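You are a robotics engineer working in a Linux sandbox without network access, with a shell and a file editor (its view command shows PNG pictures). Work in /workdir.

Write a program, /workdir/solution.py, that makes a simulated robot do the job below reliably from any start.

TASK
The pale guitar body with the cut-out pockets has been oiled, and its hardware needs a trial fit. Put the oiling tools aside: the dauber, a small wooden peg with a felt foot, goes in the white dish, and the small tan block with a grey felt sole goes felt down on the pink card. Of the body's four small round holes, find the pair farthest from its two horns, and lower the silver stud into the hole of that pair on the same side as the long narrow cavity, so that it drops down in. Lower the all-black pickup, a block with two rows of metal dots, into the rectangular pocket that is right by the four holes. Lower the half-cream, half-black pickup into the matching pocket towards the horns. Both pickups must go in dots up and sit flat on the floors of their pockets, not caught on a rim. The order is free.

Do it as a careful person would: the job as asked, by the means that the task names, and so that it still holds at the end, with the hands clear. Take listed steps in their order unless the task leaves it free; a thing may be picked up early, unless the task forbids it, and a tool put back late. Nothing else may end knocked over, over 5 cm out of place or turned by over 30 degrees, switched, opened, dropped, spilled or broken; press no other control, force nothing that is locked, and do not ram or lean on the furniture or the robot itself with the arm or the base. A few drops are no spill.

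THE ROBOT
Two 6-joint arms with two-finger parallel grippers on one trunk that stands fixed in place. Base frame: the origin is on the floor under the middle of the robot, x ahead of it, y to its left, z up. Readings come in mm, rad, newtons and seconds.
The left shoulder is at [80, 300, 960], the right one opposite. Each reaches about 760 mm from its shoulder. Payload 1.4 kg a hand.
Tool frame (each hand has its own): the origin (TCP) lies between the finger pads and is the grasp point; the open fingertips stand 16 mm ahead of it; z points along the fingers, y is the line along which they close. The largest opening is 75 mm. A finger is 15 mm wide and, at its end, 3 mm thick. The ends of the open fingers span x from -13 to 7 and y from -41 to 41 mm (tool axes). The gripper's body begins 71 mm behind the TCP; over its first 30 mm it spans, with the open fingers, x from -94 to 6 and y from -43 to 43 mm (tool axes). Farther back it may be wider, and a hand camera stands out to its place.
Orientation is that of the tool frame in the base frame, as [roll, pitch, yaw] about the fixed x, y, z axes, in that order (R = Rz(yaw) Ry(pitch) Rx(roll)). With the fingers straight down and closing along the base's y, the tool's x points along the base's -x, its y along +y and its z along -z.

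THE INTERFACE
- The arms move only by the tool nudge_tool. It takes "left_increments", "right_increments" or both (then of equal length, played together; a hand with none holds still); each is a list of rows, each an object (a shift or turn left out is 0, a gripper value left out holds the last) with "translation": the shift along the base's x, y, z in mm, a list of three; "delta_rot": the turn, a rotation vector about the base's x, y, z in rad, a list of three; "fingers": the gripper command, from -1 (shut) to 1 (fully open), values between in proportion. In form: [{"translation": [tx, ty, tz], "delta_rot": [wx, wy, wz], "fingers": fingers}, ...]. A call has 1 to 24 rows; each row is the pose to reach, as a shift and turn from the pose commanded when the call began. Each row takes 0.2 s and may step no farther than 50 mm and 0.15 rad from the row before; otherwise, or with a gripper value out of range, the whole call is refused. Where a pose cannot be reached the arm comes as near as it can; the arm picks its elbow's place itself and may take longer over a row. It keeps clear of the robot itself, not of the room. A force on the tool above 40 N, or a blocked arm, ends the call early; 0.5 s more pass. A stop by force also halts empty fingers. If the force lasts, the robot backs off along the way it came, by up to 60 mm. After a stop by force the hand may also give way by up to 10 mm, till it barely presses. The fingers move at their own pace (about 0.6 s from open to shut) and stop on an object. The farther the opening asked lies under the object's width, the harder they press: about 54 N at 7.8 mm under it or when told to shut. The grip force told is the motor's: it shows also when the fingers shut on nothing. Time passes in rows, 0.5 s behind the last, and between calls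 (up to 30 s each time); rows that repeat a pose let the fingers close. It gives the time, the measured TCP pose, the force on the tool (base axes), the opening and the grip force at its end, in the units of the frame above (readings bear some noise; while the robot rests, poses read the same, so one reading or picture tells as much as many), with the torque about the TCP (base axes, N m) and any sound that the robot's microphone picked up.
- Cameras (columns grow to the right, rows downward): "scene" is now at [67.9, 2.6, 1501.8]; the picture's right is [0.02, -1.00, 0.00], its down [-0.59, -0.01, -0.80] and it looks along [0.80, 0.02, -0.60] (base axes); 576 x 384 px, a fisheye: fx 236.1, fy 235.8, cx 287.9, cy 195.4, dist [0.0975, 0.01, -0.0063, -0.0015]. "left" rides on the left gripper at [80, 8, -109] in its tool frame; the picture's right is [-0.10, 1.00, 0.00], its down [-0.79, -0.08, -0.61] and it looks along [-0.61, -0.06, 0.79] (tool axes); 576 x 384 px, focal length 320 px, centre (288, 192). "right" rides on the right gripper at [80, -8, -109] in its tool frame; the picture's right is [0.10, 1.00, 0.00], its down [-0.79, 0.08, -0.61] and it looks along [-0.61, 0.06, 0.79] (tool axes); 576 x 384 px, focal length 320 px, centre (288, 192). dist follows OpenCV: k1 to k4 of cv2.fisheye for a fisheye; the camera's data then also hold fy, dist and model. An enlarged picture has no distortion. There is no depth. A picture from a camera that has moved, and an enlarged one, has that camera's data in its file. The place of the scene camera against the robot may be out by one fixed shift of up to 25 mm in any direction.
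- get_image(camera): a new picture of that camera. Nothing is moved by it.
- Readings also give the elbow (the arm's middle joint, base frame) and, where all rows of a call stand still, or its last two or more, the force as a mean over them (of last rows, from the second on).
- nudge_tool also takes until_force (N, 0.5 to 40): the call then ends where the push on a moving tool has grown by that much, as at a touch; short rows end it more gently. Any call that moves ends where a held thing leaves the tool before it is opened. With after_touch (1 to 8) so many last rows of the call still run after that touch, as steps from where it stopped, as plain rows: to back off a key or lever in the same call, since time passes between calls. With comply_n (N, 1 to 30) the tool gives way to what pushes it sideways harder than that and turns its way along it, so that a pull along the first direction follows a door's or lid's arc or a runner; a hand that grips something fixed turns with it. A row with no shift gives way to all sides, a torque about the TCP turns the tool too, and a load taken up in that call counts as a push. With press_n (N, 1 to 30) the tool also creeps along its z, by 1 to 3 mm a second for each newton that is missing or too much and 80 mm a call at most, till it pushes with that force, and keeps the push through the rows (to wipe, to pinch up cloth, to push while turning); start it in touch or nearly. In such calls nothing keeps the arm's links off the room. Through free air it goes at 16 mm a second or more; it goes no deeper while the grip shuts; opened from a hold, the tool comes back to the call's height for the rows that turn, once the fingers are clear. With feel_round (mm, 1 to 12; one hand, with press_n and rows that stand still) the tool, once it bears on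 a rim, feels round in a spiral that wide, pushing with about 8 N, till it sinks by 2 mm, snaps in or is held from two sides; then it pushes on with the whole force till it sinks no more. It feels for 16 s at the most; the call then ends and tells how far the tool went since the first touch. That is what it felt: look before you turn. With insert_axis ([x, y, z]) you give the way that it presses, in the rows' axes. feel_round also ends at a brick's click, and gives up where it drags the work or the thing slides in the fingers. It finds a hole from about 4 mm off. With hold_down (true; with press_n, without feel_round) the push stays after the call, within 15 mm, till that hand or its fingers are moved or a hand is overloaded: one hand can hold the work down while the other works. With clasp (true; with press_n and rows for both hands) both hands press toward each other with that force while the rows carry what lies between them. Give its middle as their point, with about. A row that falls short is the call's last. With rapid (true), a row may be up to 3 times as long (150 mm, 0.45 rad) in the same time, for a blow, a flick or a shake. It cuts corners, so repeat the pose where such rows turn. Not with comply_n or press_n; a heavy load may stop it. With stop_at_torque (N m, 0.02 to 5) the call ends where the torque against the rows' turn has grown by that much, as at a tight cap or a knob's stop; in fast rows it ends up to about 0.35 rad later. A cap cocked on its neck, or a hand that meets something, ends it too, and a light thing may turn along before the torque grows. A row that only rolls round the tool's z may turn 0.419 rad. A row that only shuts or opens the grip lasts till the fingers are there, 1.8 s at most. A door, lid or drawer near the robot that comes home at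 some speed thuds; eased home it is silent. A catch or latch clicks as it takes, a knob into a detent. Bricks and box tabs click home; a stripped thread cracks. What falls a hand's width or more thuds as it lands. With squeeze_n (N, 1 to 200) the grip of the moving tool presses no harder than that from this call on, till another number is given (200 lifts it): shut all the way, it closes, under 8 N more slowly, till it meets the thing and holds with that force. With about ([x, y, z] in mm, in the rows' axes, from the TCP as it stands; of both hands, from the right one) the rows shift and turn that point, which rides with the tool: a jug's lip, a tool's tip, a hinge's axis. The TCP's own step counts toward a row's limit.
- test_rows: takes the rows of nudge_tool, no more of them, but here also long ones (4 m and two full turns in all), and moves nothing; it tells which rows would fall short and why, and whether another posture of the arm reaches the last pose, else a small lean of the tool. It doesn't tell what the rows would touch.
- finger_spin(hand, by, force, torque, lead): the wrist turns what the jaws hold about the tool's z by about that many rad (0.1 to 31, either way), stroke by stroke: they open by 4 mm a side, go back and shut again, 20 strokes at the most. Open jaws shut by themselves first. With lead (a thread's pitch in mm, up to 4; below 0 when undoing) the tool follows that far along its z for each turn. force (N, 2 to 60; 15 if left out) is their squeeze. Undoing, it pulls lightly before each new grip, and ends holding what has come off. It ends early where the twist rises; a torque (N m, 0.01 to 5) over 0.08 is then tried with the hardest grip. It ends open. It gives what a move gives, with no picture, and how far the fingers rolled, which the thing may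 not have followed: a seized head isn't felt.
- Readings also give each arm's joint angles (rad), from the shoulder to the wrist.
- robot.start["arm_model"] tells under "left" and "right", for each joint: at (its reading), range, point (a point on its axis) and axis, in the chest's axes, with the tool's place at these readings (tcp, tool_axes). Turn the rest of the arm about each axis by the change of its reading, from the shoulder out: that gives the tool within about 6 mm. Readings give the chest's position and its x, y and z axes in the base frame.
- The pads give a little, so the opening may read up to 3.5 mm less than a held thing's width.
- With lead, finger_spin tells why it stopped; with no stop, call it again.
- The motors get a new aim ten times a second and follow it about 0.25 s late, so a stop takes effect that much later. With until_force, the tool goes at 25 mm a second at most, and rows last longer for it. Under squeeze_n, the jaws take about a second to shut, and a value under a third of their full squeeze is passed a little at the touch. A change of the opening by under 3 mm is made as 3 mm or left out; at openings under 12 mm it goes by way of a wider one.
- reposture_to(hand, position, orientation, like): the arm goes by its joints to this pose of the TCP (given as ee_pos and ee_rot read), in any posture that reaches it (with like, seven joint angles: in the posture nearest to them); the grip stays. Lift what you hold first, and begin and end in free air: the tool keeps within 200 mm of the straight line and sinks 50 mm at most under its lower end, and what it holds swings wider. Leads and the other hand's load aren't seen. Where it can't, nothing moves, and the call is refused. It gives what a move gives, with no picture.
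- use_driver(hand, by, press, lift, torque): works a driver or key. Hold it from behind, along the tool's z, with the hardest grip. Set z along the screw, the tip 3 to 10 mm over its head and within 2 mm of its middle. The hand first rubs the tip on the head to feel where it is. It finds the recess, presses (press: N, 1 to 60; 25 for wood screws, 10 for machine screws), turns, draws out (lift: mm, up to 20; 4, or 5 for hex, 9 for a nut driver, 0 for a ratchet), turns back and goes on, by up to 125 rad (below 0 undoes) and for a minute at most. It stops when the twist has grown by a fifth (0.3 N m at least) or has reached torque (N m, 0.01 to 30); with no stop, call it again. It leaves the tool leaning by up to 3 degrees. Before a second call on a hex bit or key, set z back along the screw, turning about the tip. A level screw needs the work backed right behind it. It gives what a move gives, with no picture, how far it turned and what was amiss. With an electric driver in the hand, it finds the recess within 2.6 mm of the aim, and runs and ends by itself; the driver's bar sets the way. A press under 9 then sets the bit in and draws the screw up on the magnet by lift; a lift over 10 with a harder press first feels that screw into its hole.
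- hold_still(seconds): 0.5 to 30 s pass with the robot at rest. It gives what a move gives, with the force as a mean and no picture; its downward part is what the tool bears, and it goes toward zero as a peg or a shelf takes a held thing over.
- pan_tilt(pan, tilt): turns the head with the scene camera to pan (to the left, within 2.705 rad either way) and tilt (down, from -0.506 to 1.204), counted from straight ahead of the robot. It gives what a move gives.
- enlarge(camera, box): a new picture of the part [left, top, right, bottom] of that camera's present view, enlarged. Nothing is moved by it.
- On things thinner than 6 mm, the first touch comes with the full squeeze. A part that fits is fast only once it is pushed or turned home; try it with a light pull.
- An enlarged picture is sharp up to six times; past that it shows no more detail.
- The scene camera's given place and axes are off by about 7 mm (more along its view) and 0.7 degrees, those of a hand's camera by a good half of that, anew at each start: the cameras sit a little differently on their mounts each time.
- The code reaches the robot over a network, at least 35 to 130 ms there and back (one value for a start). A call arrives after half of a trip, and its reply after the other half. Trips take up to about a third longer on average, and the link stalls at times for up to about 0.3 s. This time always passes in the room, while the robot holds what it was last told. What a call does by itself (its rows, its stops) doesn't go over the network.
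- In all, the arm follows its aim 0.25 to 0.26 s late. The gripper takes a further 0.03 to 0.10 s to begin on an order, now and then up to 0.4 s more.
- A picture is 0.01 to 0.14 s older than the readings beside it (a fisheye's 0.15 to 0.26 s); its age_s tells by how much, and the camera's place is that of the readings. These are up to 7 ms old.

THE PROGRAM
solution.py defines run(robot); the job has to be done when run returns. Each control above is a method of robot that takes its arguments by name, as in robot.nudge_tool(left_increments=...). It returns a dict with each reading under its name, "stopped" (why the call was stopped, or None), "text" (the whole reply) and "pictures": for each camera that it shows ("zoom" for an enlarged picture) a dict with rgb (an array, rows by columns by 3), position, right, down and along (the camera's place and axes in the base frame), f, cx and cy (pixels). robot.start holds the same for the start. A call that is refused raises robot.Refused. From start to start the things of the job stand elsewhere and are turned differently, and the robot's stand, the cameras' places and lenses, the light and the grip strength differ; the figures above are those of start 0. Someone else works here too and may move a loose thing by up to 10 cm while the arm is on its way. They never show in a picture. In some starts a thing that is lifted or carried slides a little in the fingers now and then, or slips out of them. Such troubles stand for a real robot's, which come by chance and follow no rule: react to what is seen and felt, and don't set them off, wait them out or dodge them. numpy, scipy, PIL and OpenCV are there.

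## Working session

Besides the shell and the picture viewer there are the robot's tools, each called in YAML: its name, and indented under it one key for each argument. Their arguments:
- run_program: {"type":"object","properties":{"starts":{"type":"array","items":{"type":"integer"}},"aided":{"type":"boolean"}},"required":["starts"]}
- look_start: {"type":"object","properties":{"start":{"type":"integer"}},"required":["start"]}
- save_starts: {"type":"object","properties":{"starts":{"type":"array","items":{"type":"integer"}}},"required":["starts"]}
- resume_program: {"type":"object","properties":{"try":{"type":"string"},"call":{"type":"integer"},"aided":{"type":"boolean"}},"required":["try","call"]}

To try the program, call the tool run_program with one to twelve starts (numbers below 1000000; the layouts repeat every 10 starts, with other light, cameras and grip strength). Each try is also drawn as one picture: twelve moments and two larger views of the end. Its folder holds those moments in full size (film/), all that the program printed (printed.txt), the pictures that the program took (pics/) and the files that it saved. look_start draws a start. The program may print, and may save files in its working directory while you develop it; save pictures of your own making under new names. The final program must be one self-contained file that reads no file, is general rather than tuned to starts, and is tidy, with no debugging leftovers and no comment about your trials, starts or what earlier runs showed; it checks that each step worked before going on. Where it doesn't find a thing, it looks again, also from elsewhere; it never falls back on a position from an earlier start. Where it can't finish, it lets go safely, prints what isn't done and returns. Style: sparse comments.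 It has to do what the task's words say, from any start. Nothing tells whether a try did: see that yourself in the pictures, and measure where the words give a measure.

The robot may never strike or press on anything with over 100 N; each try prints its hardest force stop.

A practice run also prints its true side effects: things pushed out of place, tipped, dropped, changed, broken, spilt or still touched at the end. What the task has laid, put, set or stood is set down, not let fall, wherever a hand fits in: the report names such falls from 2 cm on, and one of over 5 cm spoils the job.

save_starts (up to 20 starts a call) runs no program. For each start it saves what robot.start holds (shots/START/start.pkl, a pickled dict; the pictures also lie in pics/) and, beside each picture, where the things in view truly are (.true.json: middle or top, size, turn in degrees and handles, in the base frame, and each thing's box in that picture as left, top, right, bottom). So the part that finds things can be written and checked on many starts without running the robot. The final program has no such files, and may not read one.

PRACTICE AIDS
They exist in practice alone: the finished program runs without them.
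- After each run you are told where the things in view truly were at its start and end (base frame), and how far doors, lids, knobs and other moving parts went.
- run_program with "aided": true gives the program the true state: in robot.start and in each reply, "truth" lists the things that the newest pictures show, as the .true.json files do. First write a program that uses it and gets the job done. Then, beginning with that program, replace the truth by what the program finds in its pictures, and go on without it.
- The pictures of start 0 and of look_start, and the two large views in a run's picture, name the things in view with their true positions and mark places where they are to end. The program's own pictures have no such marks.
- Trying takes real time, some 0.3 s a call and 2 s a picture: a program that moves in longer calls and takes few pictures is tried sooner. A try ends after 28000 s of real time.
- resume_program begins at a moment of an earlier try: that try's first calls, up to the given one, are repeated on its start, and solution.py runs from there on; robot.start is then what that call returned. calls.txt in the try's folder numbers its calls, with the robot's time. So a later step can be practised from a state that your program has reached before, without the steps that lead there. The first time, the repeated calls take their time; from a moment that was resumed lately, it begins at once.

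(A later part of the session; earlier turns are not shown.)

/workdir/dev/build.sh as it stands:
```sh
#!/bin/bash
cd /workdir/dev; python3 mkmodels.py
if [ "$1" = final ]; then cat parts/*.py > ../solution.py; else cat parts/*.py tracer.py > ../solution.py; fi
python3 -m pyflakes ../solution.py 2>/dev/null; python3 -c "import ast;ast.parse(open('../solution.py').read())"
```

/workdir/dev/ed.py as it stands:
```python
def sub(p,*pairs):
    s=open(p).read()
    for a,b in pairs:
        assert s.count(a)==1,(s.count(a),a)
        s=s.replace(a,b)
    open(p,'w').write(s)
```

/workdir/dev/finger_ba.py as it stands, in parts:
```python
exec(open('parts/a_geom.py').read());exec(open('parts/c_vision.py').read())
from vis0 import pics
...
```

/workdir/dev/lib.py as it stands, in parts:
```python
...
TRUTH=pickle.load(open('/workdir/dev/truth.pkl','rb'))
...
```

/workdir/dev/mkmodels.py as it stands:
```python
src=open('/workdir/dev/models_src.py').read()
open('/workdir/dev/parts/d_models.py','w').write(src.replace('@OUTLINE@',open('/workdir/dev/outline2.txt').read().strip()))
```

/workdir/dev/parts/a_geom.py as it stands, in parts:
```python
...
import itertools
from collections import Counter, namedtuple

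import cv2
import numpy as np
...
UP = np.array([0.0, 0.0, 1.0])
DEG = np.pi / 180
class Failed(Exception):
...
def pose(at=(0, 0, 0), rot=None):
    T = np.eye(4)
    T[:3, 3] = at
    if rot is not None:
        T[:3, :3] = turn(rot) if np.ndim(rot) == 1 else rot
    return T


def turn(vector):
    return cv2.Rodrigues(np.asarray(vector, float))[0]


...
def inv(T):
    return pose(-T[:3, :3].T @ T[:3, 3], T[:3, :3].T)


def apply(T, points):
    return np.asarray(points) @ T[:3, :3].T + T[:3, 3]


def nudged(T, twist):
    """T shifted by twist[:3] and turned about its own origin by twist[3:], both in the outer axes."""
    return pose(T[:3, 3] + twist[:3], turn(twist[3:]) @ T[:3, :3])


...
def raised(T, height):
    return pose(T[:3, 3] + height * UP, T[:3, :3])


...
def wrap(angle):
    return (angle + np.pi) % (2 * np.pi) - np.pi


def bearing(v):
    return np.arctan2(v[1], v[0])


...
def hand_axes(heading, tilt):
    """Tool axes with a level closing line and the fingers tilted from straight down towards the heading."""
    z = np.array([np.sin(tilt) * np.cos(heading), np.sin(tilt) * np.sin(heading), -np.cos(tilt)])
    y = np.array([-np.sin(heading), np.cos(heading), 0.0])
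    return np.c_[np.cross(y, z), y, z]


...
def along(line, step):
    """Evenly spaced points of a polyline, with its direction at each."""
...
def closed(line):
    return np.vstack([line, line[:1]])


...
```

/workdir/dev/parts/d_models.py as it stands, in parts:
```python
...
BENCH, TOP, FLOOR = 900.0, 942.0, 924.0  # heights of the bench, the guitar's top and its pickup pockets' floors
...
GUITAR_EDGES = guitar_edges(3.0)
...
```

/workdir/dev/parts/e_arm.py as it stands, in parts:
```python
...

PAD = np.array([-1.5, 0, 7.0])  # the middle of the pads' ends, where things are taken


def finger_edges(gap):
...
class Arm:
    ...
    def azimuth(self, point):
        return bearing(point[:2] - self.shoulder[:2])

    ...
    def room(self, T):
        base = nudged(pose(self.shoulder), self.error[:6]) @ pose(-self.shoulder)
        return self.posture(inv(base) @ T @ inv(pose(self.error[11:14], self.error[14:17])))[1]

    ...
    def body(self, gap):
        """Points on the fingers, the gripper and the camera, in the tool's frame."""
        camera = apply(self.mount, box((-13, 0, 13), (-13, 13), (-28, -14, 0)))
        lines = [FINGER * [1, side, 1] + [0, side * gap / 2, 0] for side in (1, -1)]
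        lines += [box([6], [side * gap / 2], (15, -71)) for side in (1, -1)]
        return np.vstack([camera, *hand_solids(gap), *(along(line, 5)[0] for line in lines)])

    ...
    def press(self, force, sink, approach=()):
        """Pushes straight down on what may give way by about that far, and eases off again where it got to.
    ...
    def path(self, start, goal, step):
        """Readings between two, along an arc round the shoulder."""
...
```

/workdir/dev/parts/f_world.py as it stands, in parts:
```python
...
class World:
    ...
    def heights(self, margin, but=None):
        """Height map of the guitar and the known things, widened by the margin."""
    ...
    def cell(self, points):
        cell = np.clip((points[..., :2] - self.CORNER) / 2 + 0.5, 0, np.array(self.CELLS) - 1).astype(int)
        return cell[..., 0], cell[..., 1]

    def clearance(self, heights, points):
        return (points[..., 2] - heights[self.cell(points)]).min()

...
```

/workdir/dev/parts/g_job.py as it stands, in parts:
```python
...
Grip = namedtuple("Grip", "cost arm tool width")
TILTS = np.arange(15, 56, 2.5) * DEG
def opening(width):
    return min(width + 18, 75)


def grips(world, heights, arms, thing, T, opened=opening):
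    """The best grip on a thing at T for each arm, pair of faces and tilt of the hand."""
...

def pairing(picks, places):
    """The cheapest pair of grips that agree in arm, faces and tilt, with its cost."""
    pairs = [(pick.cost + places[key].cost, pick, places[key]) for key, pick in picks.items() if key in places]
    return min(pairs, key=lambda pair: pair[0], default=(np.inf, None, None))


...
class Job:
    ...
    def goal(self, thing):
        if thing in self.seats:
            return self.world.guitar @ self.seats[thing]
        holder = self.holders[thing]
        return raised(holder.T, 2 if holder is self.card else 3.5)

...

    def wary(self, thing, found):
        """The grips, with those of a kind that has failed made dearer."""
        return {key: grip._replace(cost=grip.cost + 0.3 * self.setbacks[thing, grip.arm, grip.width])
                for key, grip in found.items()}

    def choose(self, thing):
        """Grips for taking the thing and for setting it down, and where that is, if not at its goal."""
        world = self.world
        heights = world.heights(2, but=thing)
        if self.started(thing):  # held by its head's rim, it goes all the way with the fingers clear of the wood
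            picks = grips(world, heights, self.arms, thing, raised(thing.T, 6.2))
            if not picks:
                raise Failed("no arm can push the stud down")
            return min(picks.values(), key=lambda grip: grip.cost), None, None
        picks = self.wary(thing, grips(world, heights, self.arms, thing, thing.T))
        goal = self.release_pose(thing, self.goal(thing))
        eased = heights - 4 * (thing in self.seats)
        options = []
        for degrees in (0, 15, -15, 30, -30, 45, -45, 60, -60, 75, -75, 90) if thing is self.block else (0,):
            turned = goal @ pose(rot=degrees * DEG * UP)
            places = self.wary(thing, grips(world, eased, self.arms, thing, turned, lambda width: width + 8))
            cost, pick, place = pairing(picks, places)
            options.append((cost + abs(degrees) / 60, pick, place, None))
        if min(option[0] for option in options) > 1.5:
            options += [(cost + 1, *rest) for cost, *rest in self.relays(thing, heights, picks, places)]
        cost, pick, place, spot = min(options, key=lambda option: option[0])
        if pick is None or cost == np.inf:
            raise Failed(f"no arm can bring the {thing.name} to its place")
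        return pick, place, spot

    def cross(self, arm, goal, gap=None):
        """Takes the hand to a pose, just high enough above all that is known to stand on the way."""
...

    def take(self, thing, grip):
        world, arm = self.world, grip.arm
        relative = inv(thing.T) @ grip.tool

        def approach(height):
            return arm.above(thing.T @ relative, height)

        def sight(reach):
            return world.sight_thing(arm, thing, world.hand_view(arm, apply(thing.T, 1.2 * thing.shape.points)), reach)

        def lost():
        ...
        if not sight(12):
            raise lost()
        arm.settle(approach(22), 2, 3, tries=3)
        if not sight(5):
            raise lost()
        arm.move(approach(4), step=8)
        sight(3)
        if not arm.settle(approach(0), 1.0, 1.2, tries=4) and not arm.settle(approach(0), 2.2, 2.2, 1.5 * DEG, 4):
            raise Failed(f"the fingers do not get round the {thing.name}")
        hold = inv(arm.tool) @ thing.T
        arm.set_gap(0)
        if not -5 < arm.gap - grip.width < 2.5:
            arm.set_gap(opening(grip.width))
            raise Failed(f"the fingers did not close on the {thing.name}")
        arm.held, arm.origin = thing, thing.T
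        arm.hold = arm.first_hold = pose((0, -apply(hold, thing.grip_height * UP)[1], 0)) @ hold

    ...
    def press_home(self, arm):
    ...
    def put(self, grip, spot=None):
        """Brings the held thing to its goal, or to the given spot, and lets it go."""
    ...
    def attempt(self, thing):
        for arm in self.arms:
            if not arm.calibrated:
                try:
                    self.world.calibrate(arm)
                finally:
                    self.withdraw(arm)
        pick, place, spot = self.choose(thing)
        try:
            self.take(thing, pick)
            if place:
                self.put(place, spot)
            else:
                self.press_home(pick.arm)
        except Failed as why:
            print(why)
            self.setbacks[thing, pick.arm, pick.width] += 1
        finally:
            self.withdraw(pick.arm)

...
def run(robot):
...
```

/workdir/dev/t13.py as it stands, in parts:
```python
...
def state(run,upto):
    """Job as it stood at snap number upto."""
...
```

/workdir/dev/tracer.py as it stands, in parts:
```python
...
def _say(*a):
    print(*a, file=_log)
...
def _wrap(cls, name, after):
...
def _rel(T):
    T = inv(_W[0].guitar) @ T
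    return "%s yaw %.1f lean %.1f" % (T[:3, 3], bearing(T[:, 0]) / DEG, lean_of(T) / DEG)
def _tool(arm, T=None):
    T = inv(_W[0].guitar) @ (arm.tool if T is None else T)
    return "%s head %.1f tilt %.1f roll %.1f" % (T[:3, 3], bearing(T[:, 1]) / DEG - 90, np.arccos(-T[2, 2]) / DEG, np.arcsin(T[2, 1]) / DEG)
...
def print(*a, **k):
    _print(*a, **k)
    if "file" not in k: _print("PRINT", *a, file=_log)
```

```bash
cd /workdir/dev; cat > t31.py <<'E'
from t13 import *
import multiprocessing as mp
cv2.setNumThreads(1)
RUNS=['048_start90','048_start85','048_start83','048_start86','048_start88']
def one(seed):
    rng=np.random.default_rng(seed);run=RUNS[seed%5]
    j=state(run,13);w=j.world;s=int(run.split('start')[1])%10
    g0=np.r_[TRUTH[s]['guitar body']['centre'][:2],942];off=w.guitar[:3,3]-g0
    g=np.array([rng.choice([569,619]),rng.choice([-6,-56,-106]),942.])
    shift=pose(g-g0);w.guitar=shift@w.guitar
    for t in w.things: t.T=shift@t.T
    w.plan.tint=0*w.plan.tint
    def at(dx,dy): return pose(np.array([g[0]+dx,g[1]+dy,900])+off*[1,1,0],rng.uniform(0,2*np.pi)*UP)
    def free(th):
        h=w.heights(6,but=th);p=apply(th.T,th.shape.points)
        p=np.vstack([p,th.T[:3,3],(p+th.T[:3,3])/2,along(closed(p[cv2.convexHull(np.float32(p[:,:2]),returnPoints=False)[:,0]]),4)[0]])
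        return h[w.cell(p)].max()<BENCH+0.5 and p[:,0].min()>g[0]-200
    for t in (j.dish,j.card,j.black): t.T=None
    for th,xr,yr in ((j.dish,(-85,65),(-460,-265)),(j.card,(-140,30),(300,550)),(j.black,(-110,75),(255,420))):
        while True:
            th.T=at(rng.uniform(*xr),rng.uniform(*yr))
            if free(th): break
    moved=''
    if seed%2:
        th=[j.dish,j.card,j.black,j.cream,j.stud][rng.integers(5)];T0=th.T
        while True:
            a=rng.uniform(0,2*np.pi);r=rng.uniform(30,100)
            th.T=nudged(T0,np.r_[r*np.cos(a),r*np.sin(a),0,0,0,rng.uniform(-.5,.5)])
            if free(th): break
        moved=th.name[:6]
    line=f'{seed} g{g[:2]} moved {moved}:';bad=False;worst=0
    for th in j.order:
        line+=' | '+th.name[:5]
        for hop in range(4):
            try: pick,place,spot=j.choose(th)
            except Failed as e:
                h=j.holders.get(th,th)
                line+=' FAIL picks %d at %s yaw %.0f rel %s'%(len(grips(w,w.heights(2,but=th),j.arms,th,th.T)),(h.T[:2,3]-off[:2]).round(),bearing(h.T[:,0])/DEG%180,(h.T[:2,3]-off[:2]-g[:2]).round());bad=True;break
            line+=' %s%d[%.1f %.1f]'%(pick.arm.side[0],pick.width,pick.cost,place.cost if place else 0)
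            worst=max(worst,pick.cost,place.cost if place else 0)
            if spot is not None: th.T=spot
            elif th is j.stud and place: th.T=raised(j.goal(th),18)
            else: th.T=j.goal(th);break
        else: line+=' LOOP';bad=True
    return bad,worst,line
if __name__=='__main__':
    with mp.Pool(2) as P: R=P.map(one,range(int(sys.argv[1]),int(sys.argv[2])),1)
    print('bad',sum(r[0] for r in R),'of',len(R))
    for r in sorted(R,key=lambda r:(-r[0],-r[1]))[:16]: print(r[2])
E
time timeout 560 python3 t31.py 0 40
```

```text
bad 5 of 40
12 g[619.  -6.] moved : | daube r17[0.4 0.7] | felt  l59[0.1 0.2] | cream r34[0.3 0.3] | black FAIL picks 0 at [680. 394.] yaw 23 rel [ 61. 400.] | stud r13[0.0 0.0] l13[0.1 0.1] l13[0.1 0.0]
17 g[ 619. -106.] moved cream : | daube r17[0.1 0.1] | felt  l59[0.2 0.7] | cream r34[0.1 0.1] | black FAIL picks 0 at [694. 286.] yaw 13 rel [ 75. 392.] | stud r13[0.2 0.2] r13[0.2 0.0]
31 g[ 619. -106.] moved pink c: | daube r17[0.1 0.1] | felt  l59[0.1 0.1] l59[0.0 0.0] l59[0.0 0.0] l59[0.0 0.0] LOOP | cream r34[0.1 0.1] | black l66[0.5 0.5] r34[0.2 0.2] | stud r13[0.1 0.1] r13[0.1 0.0]
22 g[619. -56.] moved : | daube r17[0.1 0.1] | felt  l59[0.1 0.1] | cream r34[0.1 0.2] | black FAIL picks 0 at [664. 207.] yaw 20 rel [ 45. 263.] | stud r13[0.3 0.3] l13[0.2 0.0]
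15 g[ 619. -106.] moved pink c: | daube r17[0.2 0.2] | felt  l59[0.1 0.1] | cream r34[0.0 0.0] | black FAIL picks 0 at [683. 152.] yaw 140 rel [ 64. 258.] | stud r13[0.1 0.1] r13[0.1 0.0]
39 g[619. -56.] moved cream : | daube r17[0.1 0.1] | felt  l59[0.1 0.4] | cream r66[3.6 1.3] r34[0.3 0.1] | black l66[0.7 0.6] r34[0.2 0.3] | stud r13[0.2 0.2] l13[0.2 0.0]
4 g[ 619. -106.] moved : | daube r17[0.1 0.1] | felt  l59[0.2 0.2] | cream r34[0.1 0.1] | black l66[1.5 0.9] r34[0.2 0.3] | stud r13[0.1 0.1] r13[0.1 0.0]
2 g[619.  -6.] moved : | daube r17[0.2 0.2] | felt  l59[0.1 0.1] | cream r34[0.3 0.3] | black l34[0.4 0.2] r34[0.8 1.2] | stud r13[0.0 0.0] l13[0.1 0.1] l13[0.1 0.0]
32 g[619.  -6.] moved : | daube r17[0.2 0.2] | felt  l59[0.2 0.3] | cream r34[0.3 0.3] | black l34[0.2 0.3] r34[0.8 1.2] | stud r13[0.0 0.0] l13[0.1 0.1] l13[0.1 0.0]
24 g[569.  -6.] moved : | daube r17[0.0 0.0] | felt  l59[0.0 0.1] | cream r34[0.0 0.1] | black l34[1.1 0.4] | stud r13[0.2 0.2] l13[0.0 0.0]
28 g[ 619. -106.] moved : | daube r17[0.3 0.3] | felt  l59[0.2 0.4] | cream r34[0.1 0.1] | black l66[1.1 0.8] r34[0.2 0.2] | stud r13[0.1 0.1] r13[0.1 0.0]
5 g[ 619. -106.] moved white : | daube r17[0.0 0.0] | felt  l59[0.1 0.4] | cream r34[0.0 0.0] | black l66[1.0 0.8] r34[0.1 0.1] | stud r13[0.1 0.1] r13[0.1 0.0]
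35 g[569. -56.] moved cream : | daube r17[0.0 0.0] | felt  l59[0.1 0.2] | cream r34[0.1 0.0] | black l34[0.3 1.0] | stud r13[0.1 0.1] l13[0.0 0.0]
29 g[619.  -6.] moved white : | daube r17[0.1 0.1] | felt  l59[0.1 0.4] | cream r34[0.2 0.2] | black l34[0.1 0.3] r34[0.5 0.9] | stud r13[0.4 0.4] l13[0.1 0.0]
36 g[569.  -6.] moved : | daube r17[0.0 0.0] | felt  l59[0.0 0.4] | cream r34[0.1 0.1] | black l66[0.8 0.6] r34[0.3 0.4] | stud r13[0.2 0.2] l13[0.0 0.0]
3 g[619.  -6.] moved cream : | daube r17[0.1 0.1] | felt  l59[0.1 0.6] | cream r34[0.2 0.2] | black l34[0.1 0.3] r34[0.7 0.7] | stud r13[0.4 0.5] l13[0.1 0.0]
real	4m14.729s
user	8m15.337s
sys	0m1.218s
```

```bash
cd /workdir/dev; cat > t32.py <<'E'
from t13 import *
import t31
def setup(seed):
    import types
    got={}
    class Stop(Exception): pass
    orig=Job.choose
    def spy(self,th):
        try: return orig(self,th)
        except Failed:
            got['j'],got['th']=self,th;raise Stop
    Job.choose=spy
    try: t31.one(seed)
    except Stop: pass
    Job.choose=orig
    return got['j'],got['th']
for seed in map(int,sys.argv[1:]):
    j,th=setup(seed);w=j.world;h=w.heights(2,but=th);arm=j.arms[0]
    point=apply(th.T,th.grip_height*UP);print('seed',seed,point,'card',j.card.T[:3,3],bearing(j.card.T[:,0])/DEG,'err',arm.error[:3],arm.error[6:11]/DEG,arm.error[11:14])
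    for angle,width,short in th.grips:
        for heading in bearing(th.T[:,0])+angle+np.array([0,np.pi]):
            aside=abs(wrap(heading-arm.azimuth(point)))
            if aside>110*DEG: continue
            row=''
            for tilt in np.arange(25,61,5)*DEG:
                tool=pose(point-short*turn(heading*UP)[:,0],hand_axes(heading,tilt))@pose(-PAD)
                row+=' %5.2f/%3.0f/%3.0f'%(arm.room(tool),w.clearance(h,apply(tool,arm.body(opening(width)))),w.clearance(h,apply(tool,arm.body(width+8))))
            print(width,short,'aside %.0f'%(aside/DEG),row)
E
python3 t32.py 12 17 22 15
```

```text
seed 12 [704.4 392.4 919.5] card [563.16 349.8  900.  ] -118.63953260179751 err [0. 0. 0.] [0. 0. 0. 0. 0.] [0. 0. 0.]
34 0 aside 15  -3.84/  9/  9 -2.90/  8/  8 -2.00/  8/  8 -1.13/  5/  5 -0.31/ -7/ -7  0.29/-19/-19  0.52/-32/-32  0.69/-46/-46
34 14 aside 15  -3.28/  9/  9 -2.36/  8/  8 -1.48/  8/  8 -0.63/  4/  4  0.16/ -8/ -8  0.45/-19/-19  0.64/-32/-32  0.79/-46/-46
66 0 aside 105  -7.80/  9/  9 -8.14/  8/  8 -8.48/  8/  8 -8.84/  8/  8 -9.22/  8/  8 -9.62/  8/  8 -10.03/  2/  2 -10.46/-12/-12
66 0 aside 75  -6.10/  9/  9 -5.88/  8/  8 -5.66/  8/  8 -5.45/  8/  8 -5.26/  8/  8 -5.08/  8/  8 -4.92/  2/  2 -4.77/-12/-12
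seed 17 [718.27 284.5  919.5 ] card [540.22 288.62 900.  ] 154.13921967369902 err [0. 0. 0.] [0. 0. 0. 0. 0.] [0. 0. 0.]
34 0 aside 15  -4.15/  9/  9 -3.20/  8/  8 -2.29/  8/  8 -1.41/  8/  8 -0.58/ -3/ -3  0.18/-17/-17  0.45/-31/-31  0.63/-45/-45
34 14 aside 15  -3.58/  9/  9 -2.65/  8/  8 -1.76/  8/  8 -0.90/  8/  8  0.00/ -5/ -5  0.37/-18/-18  0.58/-30/-30  0.74/-44/-44
66 0 aside 105  -8.15/  9/  9 -8.47/  8/  8 -8.82/  8/  8 -9.18/  8/  8 -9.55/  8/  8 -9.95/  8/  8 -10.36/  2/  2 -10.79/-12/-12
66 0 aside 75  -6.47/  9/  9 -6.25/  8/  8 -6.04/  8/  8 -5.83/  8/  8 -5.65/  8/  8 -5.47/  8/  8 -5.32/  2/  2 -5.18/-12/-12
seed 22 [688.52 205.65 919.5 ] card [581.77 489.08 900.  ] -53.43549485359293 err [0. 0. 0.] [0. 0. 0. 0. 0.] [0. 0. 0.]
34 0 aside 28  -3.45/  5/  9 -2.61/ -1/  8 -1.79/ -3/  5 -1.01/ -5/ -1 -0.26/-14/-14  0.29/-27/-27  0.51/-40/-40  0.67/-54/-54
34 14 aside 28  -2.96/ -3/  5 -2.14/ -5/ -1 -1.34/-10/ -3 -0.58/-12/ -5  0.15/-16/-16  0.42/-27/-27  0.61/-39/-39  0.76/-52/-52
66 0 aside 62  -4.70/  9/  9 -4.25/  8/  8 -3.81/  8/  8 -3.37/  8/  8 -2.94/  8/  8 -2.52/  8/  8 -2.10/  2/  2 -1.67/-12/-12
seed 15 [676.3  155.88 919.5 ] card [576.99 301.38 900.  ] -75.7634281675309 err [0. 0. 0.] [0. 0. 0. 0. 0.] [0. 0. 0.]
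34 0 aside 27  -3.30/  9/  9 -2.45/  8/  8 -1.63/  8/  8 -0.84/  8/  8  0.01/ -3/ -3  0.35/-16/-16  0.56/-30/-30  0.72/-44/-44
34 14 aside 27  -2.80/  9/  9 -1.97/  8/  8 -1.17/  8/  8 -0.40/  8/  8  0.24/ -3/ -3  0.48/-16/-16  0.66/-30/-30  0.80/-43/-43
66 0 aside 63  -4.67/ -3/ -3 -4.25/ -5/ -5 -3.83/ -6/ -6 -3.43/-12/-12 -3.03/-14/-14 -2.64/-26/-26 -2.25/-41/-41 -1.85/-57/-57
```

```bash
cd /workdir/dev; python3 - <<'E'
from ed import sub
sub('t31.py',("j=state(run,13);w=j.world;","j=state(run,13);j.arms=state(run,47).arms;w=j.world;"),
("def one(seed):","import functools,copy\n_state=functools.lru_cache(None)(state)\ndef state(*a): return copy.deepcopy(_state(*a))\ndef one(seed):"))
E
sed -i 's/^    class R: start=\(.*\)$/    import types;R=types.SimpleNamespace(start=\1)/' t13.py
time timeout 570 python3 t31.py 0 100
```

```text
real	9m30.016s
user	0m0.647s
sys	0m0.060s
```

```bash
cd /workdir/dev; pkill -f t31.py; python3 - <<'E'
from ed import sub
sub('t31.py',("    with mp.Pool(2) as P: R=P.map(one,range(int(sys.argv[1]),int(sys.argv[2])),1)\n","    R=[]\n    with mp.Pool(2) as P:\n        for r in P.imap_unordered(one,range(int(sys.argv[1]),int(sys.argv[2]))): R.append(r);print(int(r[0]),'%.1f'%r[1],r[2],file=sys.stderr,flush=True)\n"))
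E
export OMP_NUM_THREADS=1 OPENBLAS_NUM_THREADS=1; time timeout 570 python3 t31.py 0 80 2>t31.log; wc -l t31.log; grep "^1" t31.log
```

```text
bad 5 of 80
76 g[ 619. -106.] moved : | daube r17[0.3 0.3] | felt  l59[0.2 0.7] | cream r34[0.0 0.0] | black FAIL picks 0 at [688. 186.] yaw 126 rel [ 69. 292.] | stud r13[0.1 0.1] r13[0.1 0.0]
71 g[619.  -6.] moved black : | daube r17[0.1 0.1] | felt  l59[0.0 0.6] | cream r34[0.2 0.2] | black FAIL picks 0 at [696. 287.] yaw 116 rel [ 77. 293.] | stud r13[0.3 0.4] l13[0.1 0.0]
41 g[ 619. -106.] moved cream : | daube r17[0.3 0.3] | felt  l59[0.2 0.3] | cream r34[0.0 0.0] | black FAIL picks 0 at [681. 159.] yaw 95 rel [ 62. 265.] | stud r13[0.1 0.1] r13[0.1 0.0]
15 g[ 619. -106.] moved pink c: | daube r17[0.3 0.3] | felt  l59[0.1 0.1] | cream r34[0.1 0.1] | black FAIL picks 0 at [683. 152.] yaw 140 rel [ 64. 258.] | stud r13[0.1 0.1] r13[0.1 0.0]
22 g[619. -56.] moved : | daube r17[0.1 0.1] | felt  l59[0.0 0.0] | cream r34[0.1 0.1] | black FAIL picks 0 at [664. 207.] yaw 20 rel [ 45. 263.] | stud r13[0.2 0.2] l13[0.1 0.0]
17 g[ 619. -106.] moved cream : | daube r17[0.1 0.1] | felt  l59[0.1 0.6] | cream r34[0.1 0.1] | black l34[2.4 0.5] r34[0.3 0.2] | stud r13[0.1 0.1] l13[0.1 0.0]
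12 g[619.  -6.] moved : | daube r17[0.3 0.4] | felt  l59[0.0 0.1] | cream r34[0.2 0.2] | black l34[2.3 0.3] l34[0.6 0.7] | stud r13[0.4 0.5] l13[0.0 0.0]
5 g[ 619. -106.] moved white : | daube r17[0.1 0.1] | felt  l59[0.1 0.3] | cream r34[0.1 0.1] | black l66[1.9 0.8] r34[0.1 0.2] | stud r13[0.1 0.1] r13[0.1 0.0]
39 g[619. -56.] moved cream : | daube r17[0.1 0.1] | felt  l59[0.0 0.3] | cream r66[1.8 1.1] r34[0.3 0.1] | black l66[0.6 0.5] r34[0.2 0.3] | stud r13[0.2 0.2] l13[0.1 0.0]
20 g[619.  -6.] moved : | daube r17[0.1 0.1] | felt  l59[0.0 0.4] | cream r34[0.2 0.2] | black l34[0.7 1.6] | stud r13[0.4 0.4] l13[0.1 0.0]
75 g[619.  -6.] moved cream : | daube r17[0.1 0.1] | felt  l59[0.2 0.2] | cream r34[0.2 0.2] | black l34[0.6 1.6] | stud r13[0.4 0.4] l13[0.1 0.0]
59 g[619. -56.] moved cream : | daube r17[0.3 0.3] | felt  l59[0.0 0.6] | cream r34[0.1 0.1] | black l34[1.2 0.5] r34[0.4 0.3] | stud r13[0.2 0.2] l13[0.1 0.0]
79 g[ 569. -106.] moved cream : | daube r17[0.0 0.0] | felt  l59[0.1 0.6] | cream r66[1.2 0.8] r34[0.2 0.0] | black l34[0.4 0.1] r34[0.2 0.1] | stud r13[0.0 0.0] r13[0.0 0.0]
58 g[619.  -6.] moved : | daube r17[0.2 0.2] | felt  l59[0.0 0.1] | cream r34[0.1 0.1] | black l34[1.0 0.8] | stud r13[0.3 0.3] l13[0.0 0.0]
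2 g[619.  -6.] moved : | daube r17[0.1 0.1] | felt  l59[0.1 0.2] | cream r34[0.2 0.2] | black l34[1.0 0.7] | stud r13[0.4 0.5] l13[0.0 0.0]
49 g[569. -56.] moved cream : | daube r17[0.0 0.0] | felt  l59[0.0 0.2] | cream r34[0.1 0.0] | black l34[0.9 1.0] | stud r13[0.1 0.1] l13[0.0 0.0]
80 t31.log
1 0.3 15 g[ 619. -106.] moved pink c: | daube r17[0.3 0.3] | felt  l59[0.1 0.1] | cream r34[0.1 0.1] | black FAIL picks 0 at [683. 152.] yaw 140 rel [ 64. 258.] | stud r13[0.1 0.1] r13[0.1 0.0]
1 0.2 22 g[619. -56.] moved : | daube r17[0.1 0.1] | felt  l59[0.0 0.0] | cream r34[0.1 0.1] | black FAIL picks 0 at [664. 207.] yaw 20 rel [ 45. 263.] | stud r13[0.2 0.2] l13[0.1 0.0]
1 0.3 41 g[ 619. -106.] moved cream : | daube r17[0.3 0.3] | felt  l59[0.2 0.3] | cream r34[0.0 0.0] | black FAIL picks 0 at [681. 159.] yaw 95 rel [ 62. 265.] | stud r13[0.1 0.1] r13[0.1 0.0]
1 0.6 71 g[619.  -6.] moved black : | daube r17[0.1 0.1] | felt  l59[0.0 0.6] | cream r34[0.2 0.2] | black FAIL picks 0 at [696. 287.] yaw 116 rel [ 77. 293.] | stud r13[0.3 0.4] l13[0.1 0.0]
1 0.7 76 g[ 619. -106.] moved : | daube r17[0.3 0.3] | felt  l59[0.2 0.7] | cream r34[0.0 0.0] | black FAIL picks 0 at [688. 186.] yaw 126 rel [ 69. 292.] | stud r13[0.1 0.1] r13[0.1 0.0]
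real	7m9.320s
user	14m4.091s
sys	0m1.086s
```

```bash
cd /workdir/dev; cp -r parts parts_old_7; cp models_src.py parts_old_7/; python3 - <<'E'
from ed import sub
sub('parts/g_job.py',
('''def pairing(picks, places):''','''def cheapest(found):
    return min(found, key=lambda grip: grip.cost, default=Grip(np.inf, None, None, 0))


def pairing(picks, places):'''),
('''            picks = grips(world, heights, self.arms, thing, raised(thing.T, 6.2))
            if not picks:
                raise Failed("no arm can push the stud down")
            return min(picks.values(), key=lambda grip: grip.cost), None, None
        picks = self.wary(thing, grips(world, heights, self.arms, thing, thing.T))
''','''            pick = cheapest(grips(world, heights, self.arms, thing, raised(thing.T, 6.2)).values())
            if pick.arm is None:
                raise Failed("no arm can push the stud down")
            return pick, partial(self.press_home, pick.arm)
        picks = self.wary(thing, grips(world, heights, self.arms, thing, thing.T))
        if thing in (self.cream, self.black) and cheapest(picks.values()).cost > 2.5:
            cost, touch, shift = min(self.hauls(thing, heights), key=lambda option: option[0], default=(np.inf, 0, 0))
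            if cost < cheapest(picks.values()).cost:
                return touch, partial(self.haul, touch.arm, thing, shift)
'''),
('''        """Grips for taking the thing and for setting it down, and where that is, if not at its goal."""''',
 '''        """How to lay a hand on the thing, and what to do with it then."""'''),
('''        return pick, place, spot

''','''        return pick, partial(self.put, place, spot)

'''),
('''    def wary(self, thing, found):''','''    def hauls(self, thing, heights):
        """Ways to draw a flat thing over the bench, with the shut fingertips on its top, to where it can be taken."""
        world, points = self.world, apply(thing.T, thing.shape.points)
        top = np.r_[thing.T[:2, 3], points[:, 2].max() + 4]
        arm = min(self.arms, key=lambda one: np.linalg.norm(top - one.shoulder))
        azimuth, body = arm.azimuth(top), arm.body(0)
        tools = [pose(top, hand_axes(azimuth + aside, tilt)) @ pose(-TIP)
                 for aside, tilt in itertools.product(np.arange(-40, 41, 10) * DEG, TILTS)]
        touches = [Grip(2 * max(0.45 - arm.room(tool), 0), arm, tool, 0) for tool in tools if arm.room(tool) > 0.1]
        for course, length in itertools.product(azimuth + np.arange(100, 261, 20) * DEG, (30, 60, 90)):
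            way = np.linspace(0, length, 10)[:, None, None] * turn(course * UP)[:, 0]
            if world.clearance(heights, points + way[1:]) > 0:
                touch = cheapest(one for one in touches if world.clearance(heights, apply(one.tool, body) + way) > 8)
                after = cheapest(grips(world, heights, self.arms, thing, pose(way[-1, 0]) @ thing.T).values())
                yield touch.cost + after.cost + length / 200, touch, way[-1, 0]

    def wary(self, thing, found):'''),
('''    def take(self, thing, grip):
        world, arm = self.world, grip.arm
''','''    def reach(self, thing, grip):
        """Brings the hand by sight to the grip's pose on the thing."""
        world, arm = self.world, grip.arm
'''),
('''            raise Failed(f"the fingers do not get round the {thing.name}")
        hold = inv(arm.tool) @ thing.T
''','''            raise Failed(f"the fingers do not get to the {thing.name}")

    def haul(self, arm, thing, shift):
        start = raised(arm.reading, -5)
        descent = [(T, 0) for T in arm.path(arm.reading, start, 2)] + [(start, force) for force in range(1, 6)]
        arm.press(5, 0, descent + [(T, 5) for T in arm.path(start, pose(shift) @ start, 3)])
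        thing.T = pose(shift) @ thing.T

    def take(self, thing, grip):
        arm = grip.arm
        hold = inv(arm.tool) @ thing.T
'''),
('''        pick, place, spot = self.choose(thing)
        try:
            self.take(thing, pick)
            if place:
                self.put(place, spot)
            else:
                self.press_home(pick.arm)
''','''        pick, sequel = self.choose(thing)
        try:
            self.reach(thing, pick)
            if pick.width:
                self.take(thing, pick)
            sequel()
'''),
('''    return min(width + 18, 75)''','''    return min(width + 18, 75) if width else 0'''))
sub('parts/a_geom.py',("from collections import Counter, namedtuple\n","from collections import Counter, namedtuple\nfrom functools import partial\n"))
sub('parts/e_arm.py',("where things are taken\n","where things are taken\nTIP = np.array([5.6, 0, 15.6])  # the lowest edge of the shut fingers while they tilt outward\n"))
E
cat tracer.py; cat exp20.py | head -40
```

```text
# ======== development trace (not part of the final program)
import functools, pickle as _pk, time as _time, traceback as _tb
np.set_printoptions(precision=1, suppress=True, linewidth=200)
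_log = open("trace.txt", "w", buffering=1)
_n = [0]
_rec = []
def _say(*a):
    print(*a, file=_log)
_fit = fit
def fit(views, model, place, prior, reaches, shift=None, start=None):
    r = _fit(views, model, place, prior, reaches, shift, start)
    _last[:] = [views, model, place(r.x), r, place(np.zeros(len(r.x)))]
    if _best[0] is None or r.hits > _best[0][3].hits: _best[0] = list(_last)
    return r
_last = []; _best = [None]
def _shot(tag):
    if _best[0] is None: return ""
    views, model, T, r, T0 = _best[0]
    ims = []
    for v in views[:2]:
        im = v.rgb[..., ::-1].copy()
        for TT, c in ((T0, (255, 128, 0)), (T, (0, 0, 255))):
            e = model(v, TT)
            for u in e.pixels[::1 if TT is T else 3]: cv2.circle(im, (int(u[0] * 16), int(u[1] * 16)), 9, c, -1, cv2.LINE_AA, 4)
        ims.append(im)
    _n[0] += 1
    if tag != "inspect" or r.share < 0.8: cv2.imwrite("fit_%03d_%s.jpg" % (_n[0], tag), np.hstack(ims), [1, 88])
    d = twist_between(T0, T)
    return "#%d share %.2f hits %d moved(cam) %s %s" % (_n[0], r.share, r.hits, d[:3], d[3:] / DEG)
def _pack(v):
    if isinstance(v, View): return ("view", cv2.imencode(".png", v.rgb)[1].tobytes(), v.f, v.centre, v.told, cv2.imencode(".png", v.hidden)[1].tobytes())
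    if isinstance(v, Thing): return ("thing", v.name)
    if isinstance(v, Arm): return ("arm", v.side, {k: _pack(getattr(v, k)) for k in ("told_mount", "mount", "error", "cov", "last_look", "play", "held", "hold", "first_hold", "lens")}, {k: x for k, x in v.state.items() if k != "pictures"})
    if isinstance(v, list): return [_pack(x) for x in v]
    return v
def _snap(name, w, a, k):
    _pk.dump(dict(name=name, guitar=w.guitar, eye_error=w.eye_error, things={t.name: t.T for t in w.things}, args=[_pack(x) for x in a], kw=k), open("snap_%03d.pkl" % (_n[0] + 1), "wb"))
def _wrap(cls, name, after):
    f = getattr(cls, name)
    @functools.wraps(f)
    def g(self, *a, **k):
        if name.startswith(("sight_", "inspect", "survey")): _best[0] = None
        out = err = None
        if name.startswith("sight_"): _snap(name, self, a, k)
        try:
            out = f(self, *a, **k); return out
        except Exception as e:
            err = e; raise
        finally:
            try: after(self, a, k, out, err)
            except Exception: _say("trace error", _tb.format_exc())
    setattr(cls, name, g)
_W = [None]
def _rel(T):
    T = inv(_W[0].guitar) @ T
    return "%s yaw %.1f lean %.1f" % (T[:3, 3], bearing(T[:, 0]) / DEG, lean_of(T) / DEG)
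def _tool(arm, T=None):
    T = inv(_W[0].guitar) @ (arm.tool if T is None else T)
    return "%s head %.1f tilt %.1f roll %.1f" % (T[:3, 3], bearing(T[:, 1]) / DEG - 90, np.arccos(-T[2, 2]) / DEG, np.arcsin(T[2, 1]) / DEG)
_wrap(World, "survey", lambda s, a, k, o, e: (_W.__setitem__(0, s), _say("survey", _shot("survey"), s.guitar[:3, 3] if s.guitar is not None else None, e or "")))
_wrap(World, "inspect", lambda s, a, k, o, e: _say("inspect", a[0].name, _shot("inspect"), _rel(o[0]) if o else e))
_wrap(World, "sight_guitar", lambda s, a, k, o, e: (_say("  guitar", o, _shot("guitar"), "tool", _tool(a[0])), _rec.append((a[0].side, o, a[0].last_look, a[0].corrected(a[0].last_look), _best[0][3].hits if _best[0] else 0)), _pk.dump(_rec, open("looks.pkl", "wb"))))
_wrap(World, "sight_thing", lambda s, a, k, o, e: _say("  thing", a[1].name, _shot("thing"), _rel(a[1].T), o, e or ""))
_wrap(World, "sight_held", lambda s, a, k, o, e: _say("  held", _shot("held"), _rel(a[0].tool @ a[0].hold), "pad in thing", apply(inv(a[0].hold), PAD), e or ""))
_wrap(World, "sight_swing", lambda s, a, k, o, e: _say("SWING", _rel(a[0].held.T), e or ""))
_wrap(World, "calibrate", lambda s, a, k, o, e: _say("calibrated", a[0].side, twist_between(a[0].told_mount, a[0].mount)[:3], a[0].error[:3], a[0].error[11:14], a[0].error[14:17] / DEG, e or ""))
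_wrap(Arm, "send", lambda s, a, k, o, e: _say("    send", s.side[0], len(a[0]), "t", s.state["time_s"], "miss", twist_between(a[0][-1], s.reading)[:3], "gap", s.gap, "F", s.state[s.side + "_contact_force"], "room %.2f" % s.posture(s.reading)[1], _tool(s) if _W[0] else "", s.state["stopped"] or "", [l for l in s.state["text"].split("\n") if "sound" in l or "short" in l or "reach" in l] or ""))
_wrap(Job, "choose", lambda s, a, k, o, e: _say("choose", a[0].name, e or (o[0].arm.side, "%.1f %.1f" % (o[0].cost, o[1].cost if o[1] else 0), _tool(o[0].arm, o[0].tool), o[1] and _tool(o[0].arm, o[1].tool), o[2] is not None and _rel(o[2]))))
for _name in ("take", "put", "put_back", "insert_pickup", "start_stud", "press_home", "set_down"):
    _wrap(Job, _name, lambda s, a, k, o, e, _name=_name: _say(_name, e or "ok"))
_wrap(World, "sight_seated", lambda s, a, k, o, e: _say("seated", a[1].name, _shot("seated"), a[1].T is not None and _rel(a[1].T)))
def _look(s, a, k, o, e):
    arm, goal = a
    if arm.held is None or e: return
    T = arm.tool @ arm.hold; eye = (arm.tool @ arm.mount)[:3, 3]
    r = unit((T[:3, 3] - eye) * [1, 1, 0]); m = twist_between(goal, T)
    _say("LOOK", arm.held.name[:6], "along %.2f across %.2f over %.2f" % (m[:3] @ r, m[:3] @ np.cross(UP, r), m[2]), "rot", m[3:] / DEG, "elev %.0f" % (np.arcsin(unit(eye - T[:3, 3])[2]) / DEG), "slide", twist_between(pose(PAD), arm.hold @ inv(arm.first_hold) @ pose(PAD)) / [1, 1, 1, DEG, DEG, DEG])
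_wrap(Job, "look", _look)
_wrap(Arm, "press", lambda s, a, k, o, e: _say("PRESS", np.round(a[:2], 1), "F", s.state[s.side + "_contact_force"], s.state["stopped"] or "", e or ""))
_wrap(Job, "hover", lambda s, a, k, o, e: _say("HOVER", o, e or ""))
def _truth(s, a, k, o, e):
    r = s.robot.get_image(camera=a[0].side) if "truth" in s.robot.start else {}
    t = r.get("truth")
    if t:
        if isinstance(t, dict): t = sum((v if isinstance(v, list) else [v] for v in t.values()), [])
        _say("TRUE", [(x["name"], x.get("centre") or x.get("top"), x.get("tilt")) for x in t if x["name"] in ("bridge stud", "lower tailpiece hole")])
_wrap(Job, "sunk", _truth)
_print = print
def print(*a, **k):
    _print(*a, **k)
    if "file" not in k: _print("PRINT", *a, file=_log)
_start=Job.start_stud
_done=[False]
def start_stud(self,arm,mouth):
    if not _done[0]:
        _done[0]=True
        left=arm.tool[:3,1];ahead=np.cross(left,UP);rows=np.arange(-2,109)
        weave = (np.outer(np.interp(rows, (0, 104, 108), (0, 7.5, 4)), ahead)
                 + np.outer(np.interp(rows, np.r_[0, 4:104:8, 104], np.r_[0, 3.2 * (-1) ** np.arange(13), 0]), left))
        for k in range(5):
            self.hover(arm, pose(-3 * ahead) @ mouth, 1.5, 0.7)
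            touching = raised(arm.reading, TOP - 2 - self.stud.T[2, 3])
            descent = [(T, 0) for T in arm.path(arm.reading, touching, 2)]
            arm.press(8, 3, descent + [(pose(shift) @ touching, 0.7) for shift in weave])
            sunk=self.sunk(arm,mouth)
            for _ in range(6):
                arm.move(raised(arm.tool,12))
                if self.sunk(arm,mouth)<-6: break
            if sunk>1: break
        print('pulled out after',k+1)
        self.world.sight_swing(arm)
    _start(self,arm,mouth)
Job.start_stud=start_stud
_init=Job.__init__
def init(self,robot):
    _init(self,robot);self.order=[self.stud]
Job.__init__=init
```

```bash
cd /workdir/dev; python3 - <<'E'
from ed import sub
sub('parts/g_job.py',
('''            if world.clearance(heights, points + way[1:]) > 0:
''','''            if heights[world.cell(points + way[1:])].max() <= BENCH and (points + way)[..., 0].min() > front:
'''),
('''        azimuth, body = arm.azimuth(top), arm.body(0)
''','''        azimuth, body, front = arm.azimuth(top), arm.body(0), apply(world.guitar, GUITAR_EDGES[0])[:, 0].min()
'''))
sub('tracer.py',
('''"%.1f %.1f" % (o[0].cost, o[1].cost if o[1] else 0), _tool(o[0].arm, o[0].tool), o[1] and _tool(o[0].arm, o[1].tool), o[2] is not None and _rel(o[2]))))''',
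 '''"%.1f %.1f" % (o[0].cost, _pl(o).cost if _pl(o) else 0), _tool(o[0].arm, o[0].tool), _pl(o) and _tool(o[0].arm, _pl(o).tool), _pl(o) is not None and o[1].args[1] is not None and _rel(o[1].args[1]))))
def _pl(o): return o[1].args[0] if o[1].func.__name__ == "put" else None
_wrap(Job, "haul", lambda s, a, k, o, e: _say("PRINT HAUL", a[2].round(), e or ""))'''),
('for _name in ("take",','for _name in ("reach", "take",'))
sub('t31.py',
("            try: pick,place,spot=j.choose(th)\n","            try:\n                pick,seq=j.choose(th);place,spot=seq.args if seq.func.__name__=='put' else (None,None)\n                if not pick.width: spot=pose(seq.args[2])@th.T;line+=' HAUL%s'%seq.args[2][:2].round()\n"),
("range(int(sys.argv[1]),int(sys.argv[2]))):","eval(sys.argv[1])):"))
E
export OMP_NUM_THREADS=1 OPENBLAS_NUM_THREADS=1; time timeout 570 python3 t31.py "[15,22,41,71,76,17,12]" 2>t31.log; cat summ.py | head -40
```

```text
bad 0 of 7
17 g[ 619. -106.] moved cream : | daube r17[0.1 0.1] | felt  l59[0.1 0.6] | cream r34[0.1 0.1] | black l34[2.4 0.5] r34[0.3 0.2] | stud r13[0.1 0.1] l13[0.1 0.0]
12 g[619.  -6.] moved : | daube r17[0.3 0.4] | felt  l59[0.0 0.1] | cream r34[0.2 0.2] | black l34[2.3 0.3] l34[0.6 0.7] | stud r13[0.4 0.5] l13[0.0 0.0]
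71 g[619.  -6.] moved black : | daube r17[0.1 0.1] | felt  l59[0.0 0.6] | cream r34[0.2 0.2] | black HAUL[-30.   0.] l0[0.0 0.0] l66[0.9 0.9] r34[0.4 0.5] | stud r13[0.3 0.4] l13[0.1 0.0]
41 g[ 619. -106.] moved cream : | daube r17[0.3 0.3] | felt  l59[0.2 0.3] | cream r34[0.0 0.0] | black HAUL[-26.  16.] l0[0.0 0.0] l66[0.8 0.7] r34[0.1 0.1] | stud r13[0.1 0.1] r13[0.1 0.0]
76 g[ 619. -106.] moved : | daube r17[0.3 0.3] | felt  l59[0.2 0.7] | cream r34[0.0 0.0] | black HAUL[-88. -17.] l0[0.0 0.0] l34[0.3 0.2] r34[0.4 0.1] | stud r13[0.1 0.1] r13[0.1 0.0]
15 g[ 619. -106.] moved pink c: | daube r17[0.3 0.3] | felt  l59[0.1 0.1] | cream r34[0.1 0.1] | black HAUL[-30.  -4.] l0[0.0 0.0] l34[0.3 0.5] r34[0.2 0.2] | stud r13[0.1 0.1] r13[0.1 0.0]
22 g[619. -56.] moved : | daube r17[0.1 0.1] | felt  l59[0.0 0.0] | cream r34[0.1 0.1] | black HAUL[-20.  22.] l0[0.0 0.0] l34[0.1 0.3] r34[0.3 0.3] | stud r13[0.2 0.2] l13[0.1 0.0]
import sys,glob,re
for d in sorted(sum((glob.glob(f'/workdir/runs/{a}*') for a in sys.argv[1:]),[])):
    t=open(d+'/trace.txt').read().split('\n')
    print('==',d.split('/')[-1])
    out=[];hov=0
    for l in t:
        if l.startswith('choose'):
            m=re.match(r"choose (\S+).*?\('(\w)\w+', '([^']*)'.*?tilt ([\d.]+)",l)
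            out.append('\n  '+(f"{m[1]} {m[2]} [{m[3]}] t{m[4]}"+('' if l.endswith('False)') else ' RELAY') if m else l))
        elif l.startswith('PRINT'): out.append('<'+l[6:]+'>')
        elif l.startswith('PRESS'): out.append('P'+re.match(r'PRESS \[ *([\d.]+)',l)[1].rstrip('.')+('!' if 'stopped' in l else ''))
        elif l.startswith('SWING'): out.append('W'+l.split()[-1])
        elif l.startswith('HOVER'): out.append('H' if 'True' in l else 'h')
        elif l.startswith('seated'): out.append('S'+(re.search(r'(\[[^\]]*\]) yaw \S+ (lean \S+)',l).expand(r'\1\2') if 'yaw' in l else 'x'))
    print(' '.join(out).lstrip('\n'))
real	0m59.613s
user	1m44.589s
sys	0m0.636s
```

```bash
cd /workdir/dev; cat > exp21.py <<'E'
_choose=Job.choose
_stage=[0]
def choose(self,thing):
    w=self.world;heights=w.heights(2,but=thing);arm=self.arms[0]
    _stage[0]+=1
    top=np.r_[thing.T[:2,3],BENCH+22.4];az=arm.azimuth(top)
    far=635+arm.error[0]-np.linalg.norm((top-arm.shoulder)[:2])
    print('at',thing.T[:2,3].round(),round(bearing(thing.T[:,0])/DEG),'far',round(far))
    if _stage[0]==1 and far>25:
        shift=far*turn(az*UP)[:,0]
        tool=pose(top,hand_axes(az,47.5*DEG))@pose(-TIP)
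        return Grip(0,arm,tool,0),partial(self.haul,arm,thing,shift)
    if _stage[0]<=2:
        _stage[0]=2
        cost,touch,shift=min(self.hauls(thing,heights),key=lambda o:o[0]-np.linalg.norm(o[2])/100)
        print('tilt',round(np.arccos(-touch.tool[2,2])/DEG))
        return touch,partial(self.haul,touch.arm,thing,shift)
    return _choose(self,thing)
Job.choose=choose
_init=Job.__init__
def init(self,robot):
    _init(self,robot);self.order=[self.black]
Job.__init__=init
E
./build.sh; cat exp21.py >> ../solution.py
```

```text
(no output)
```

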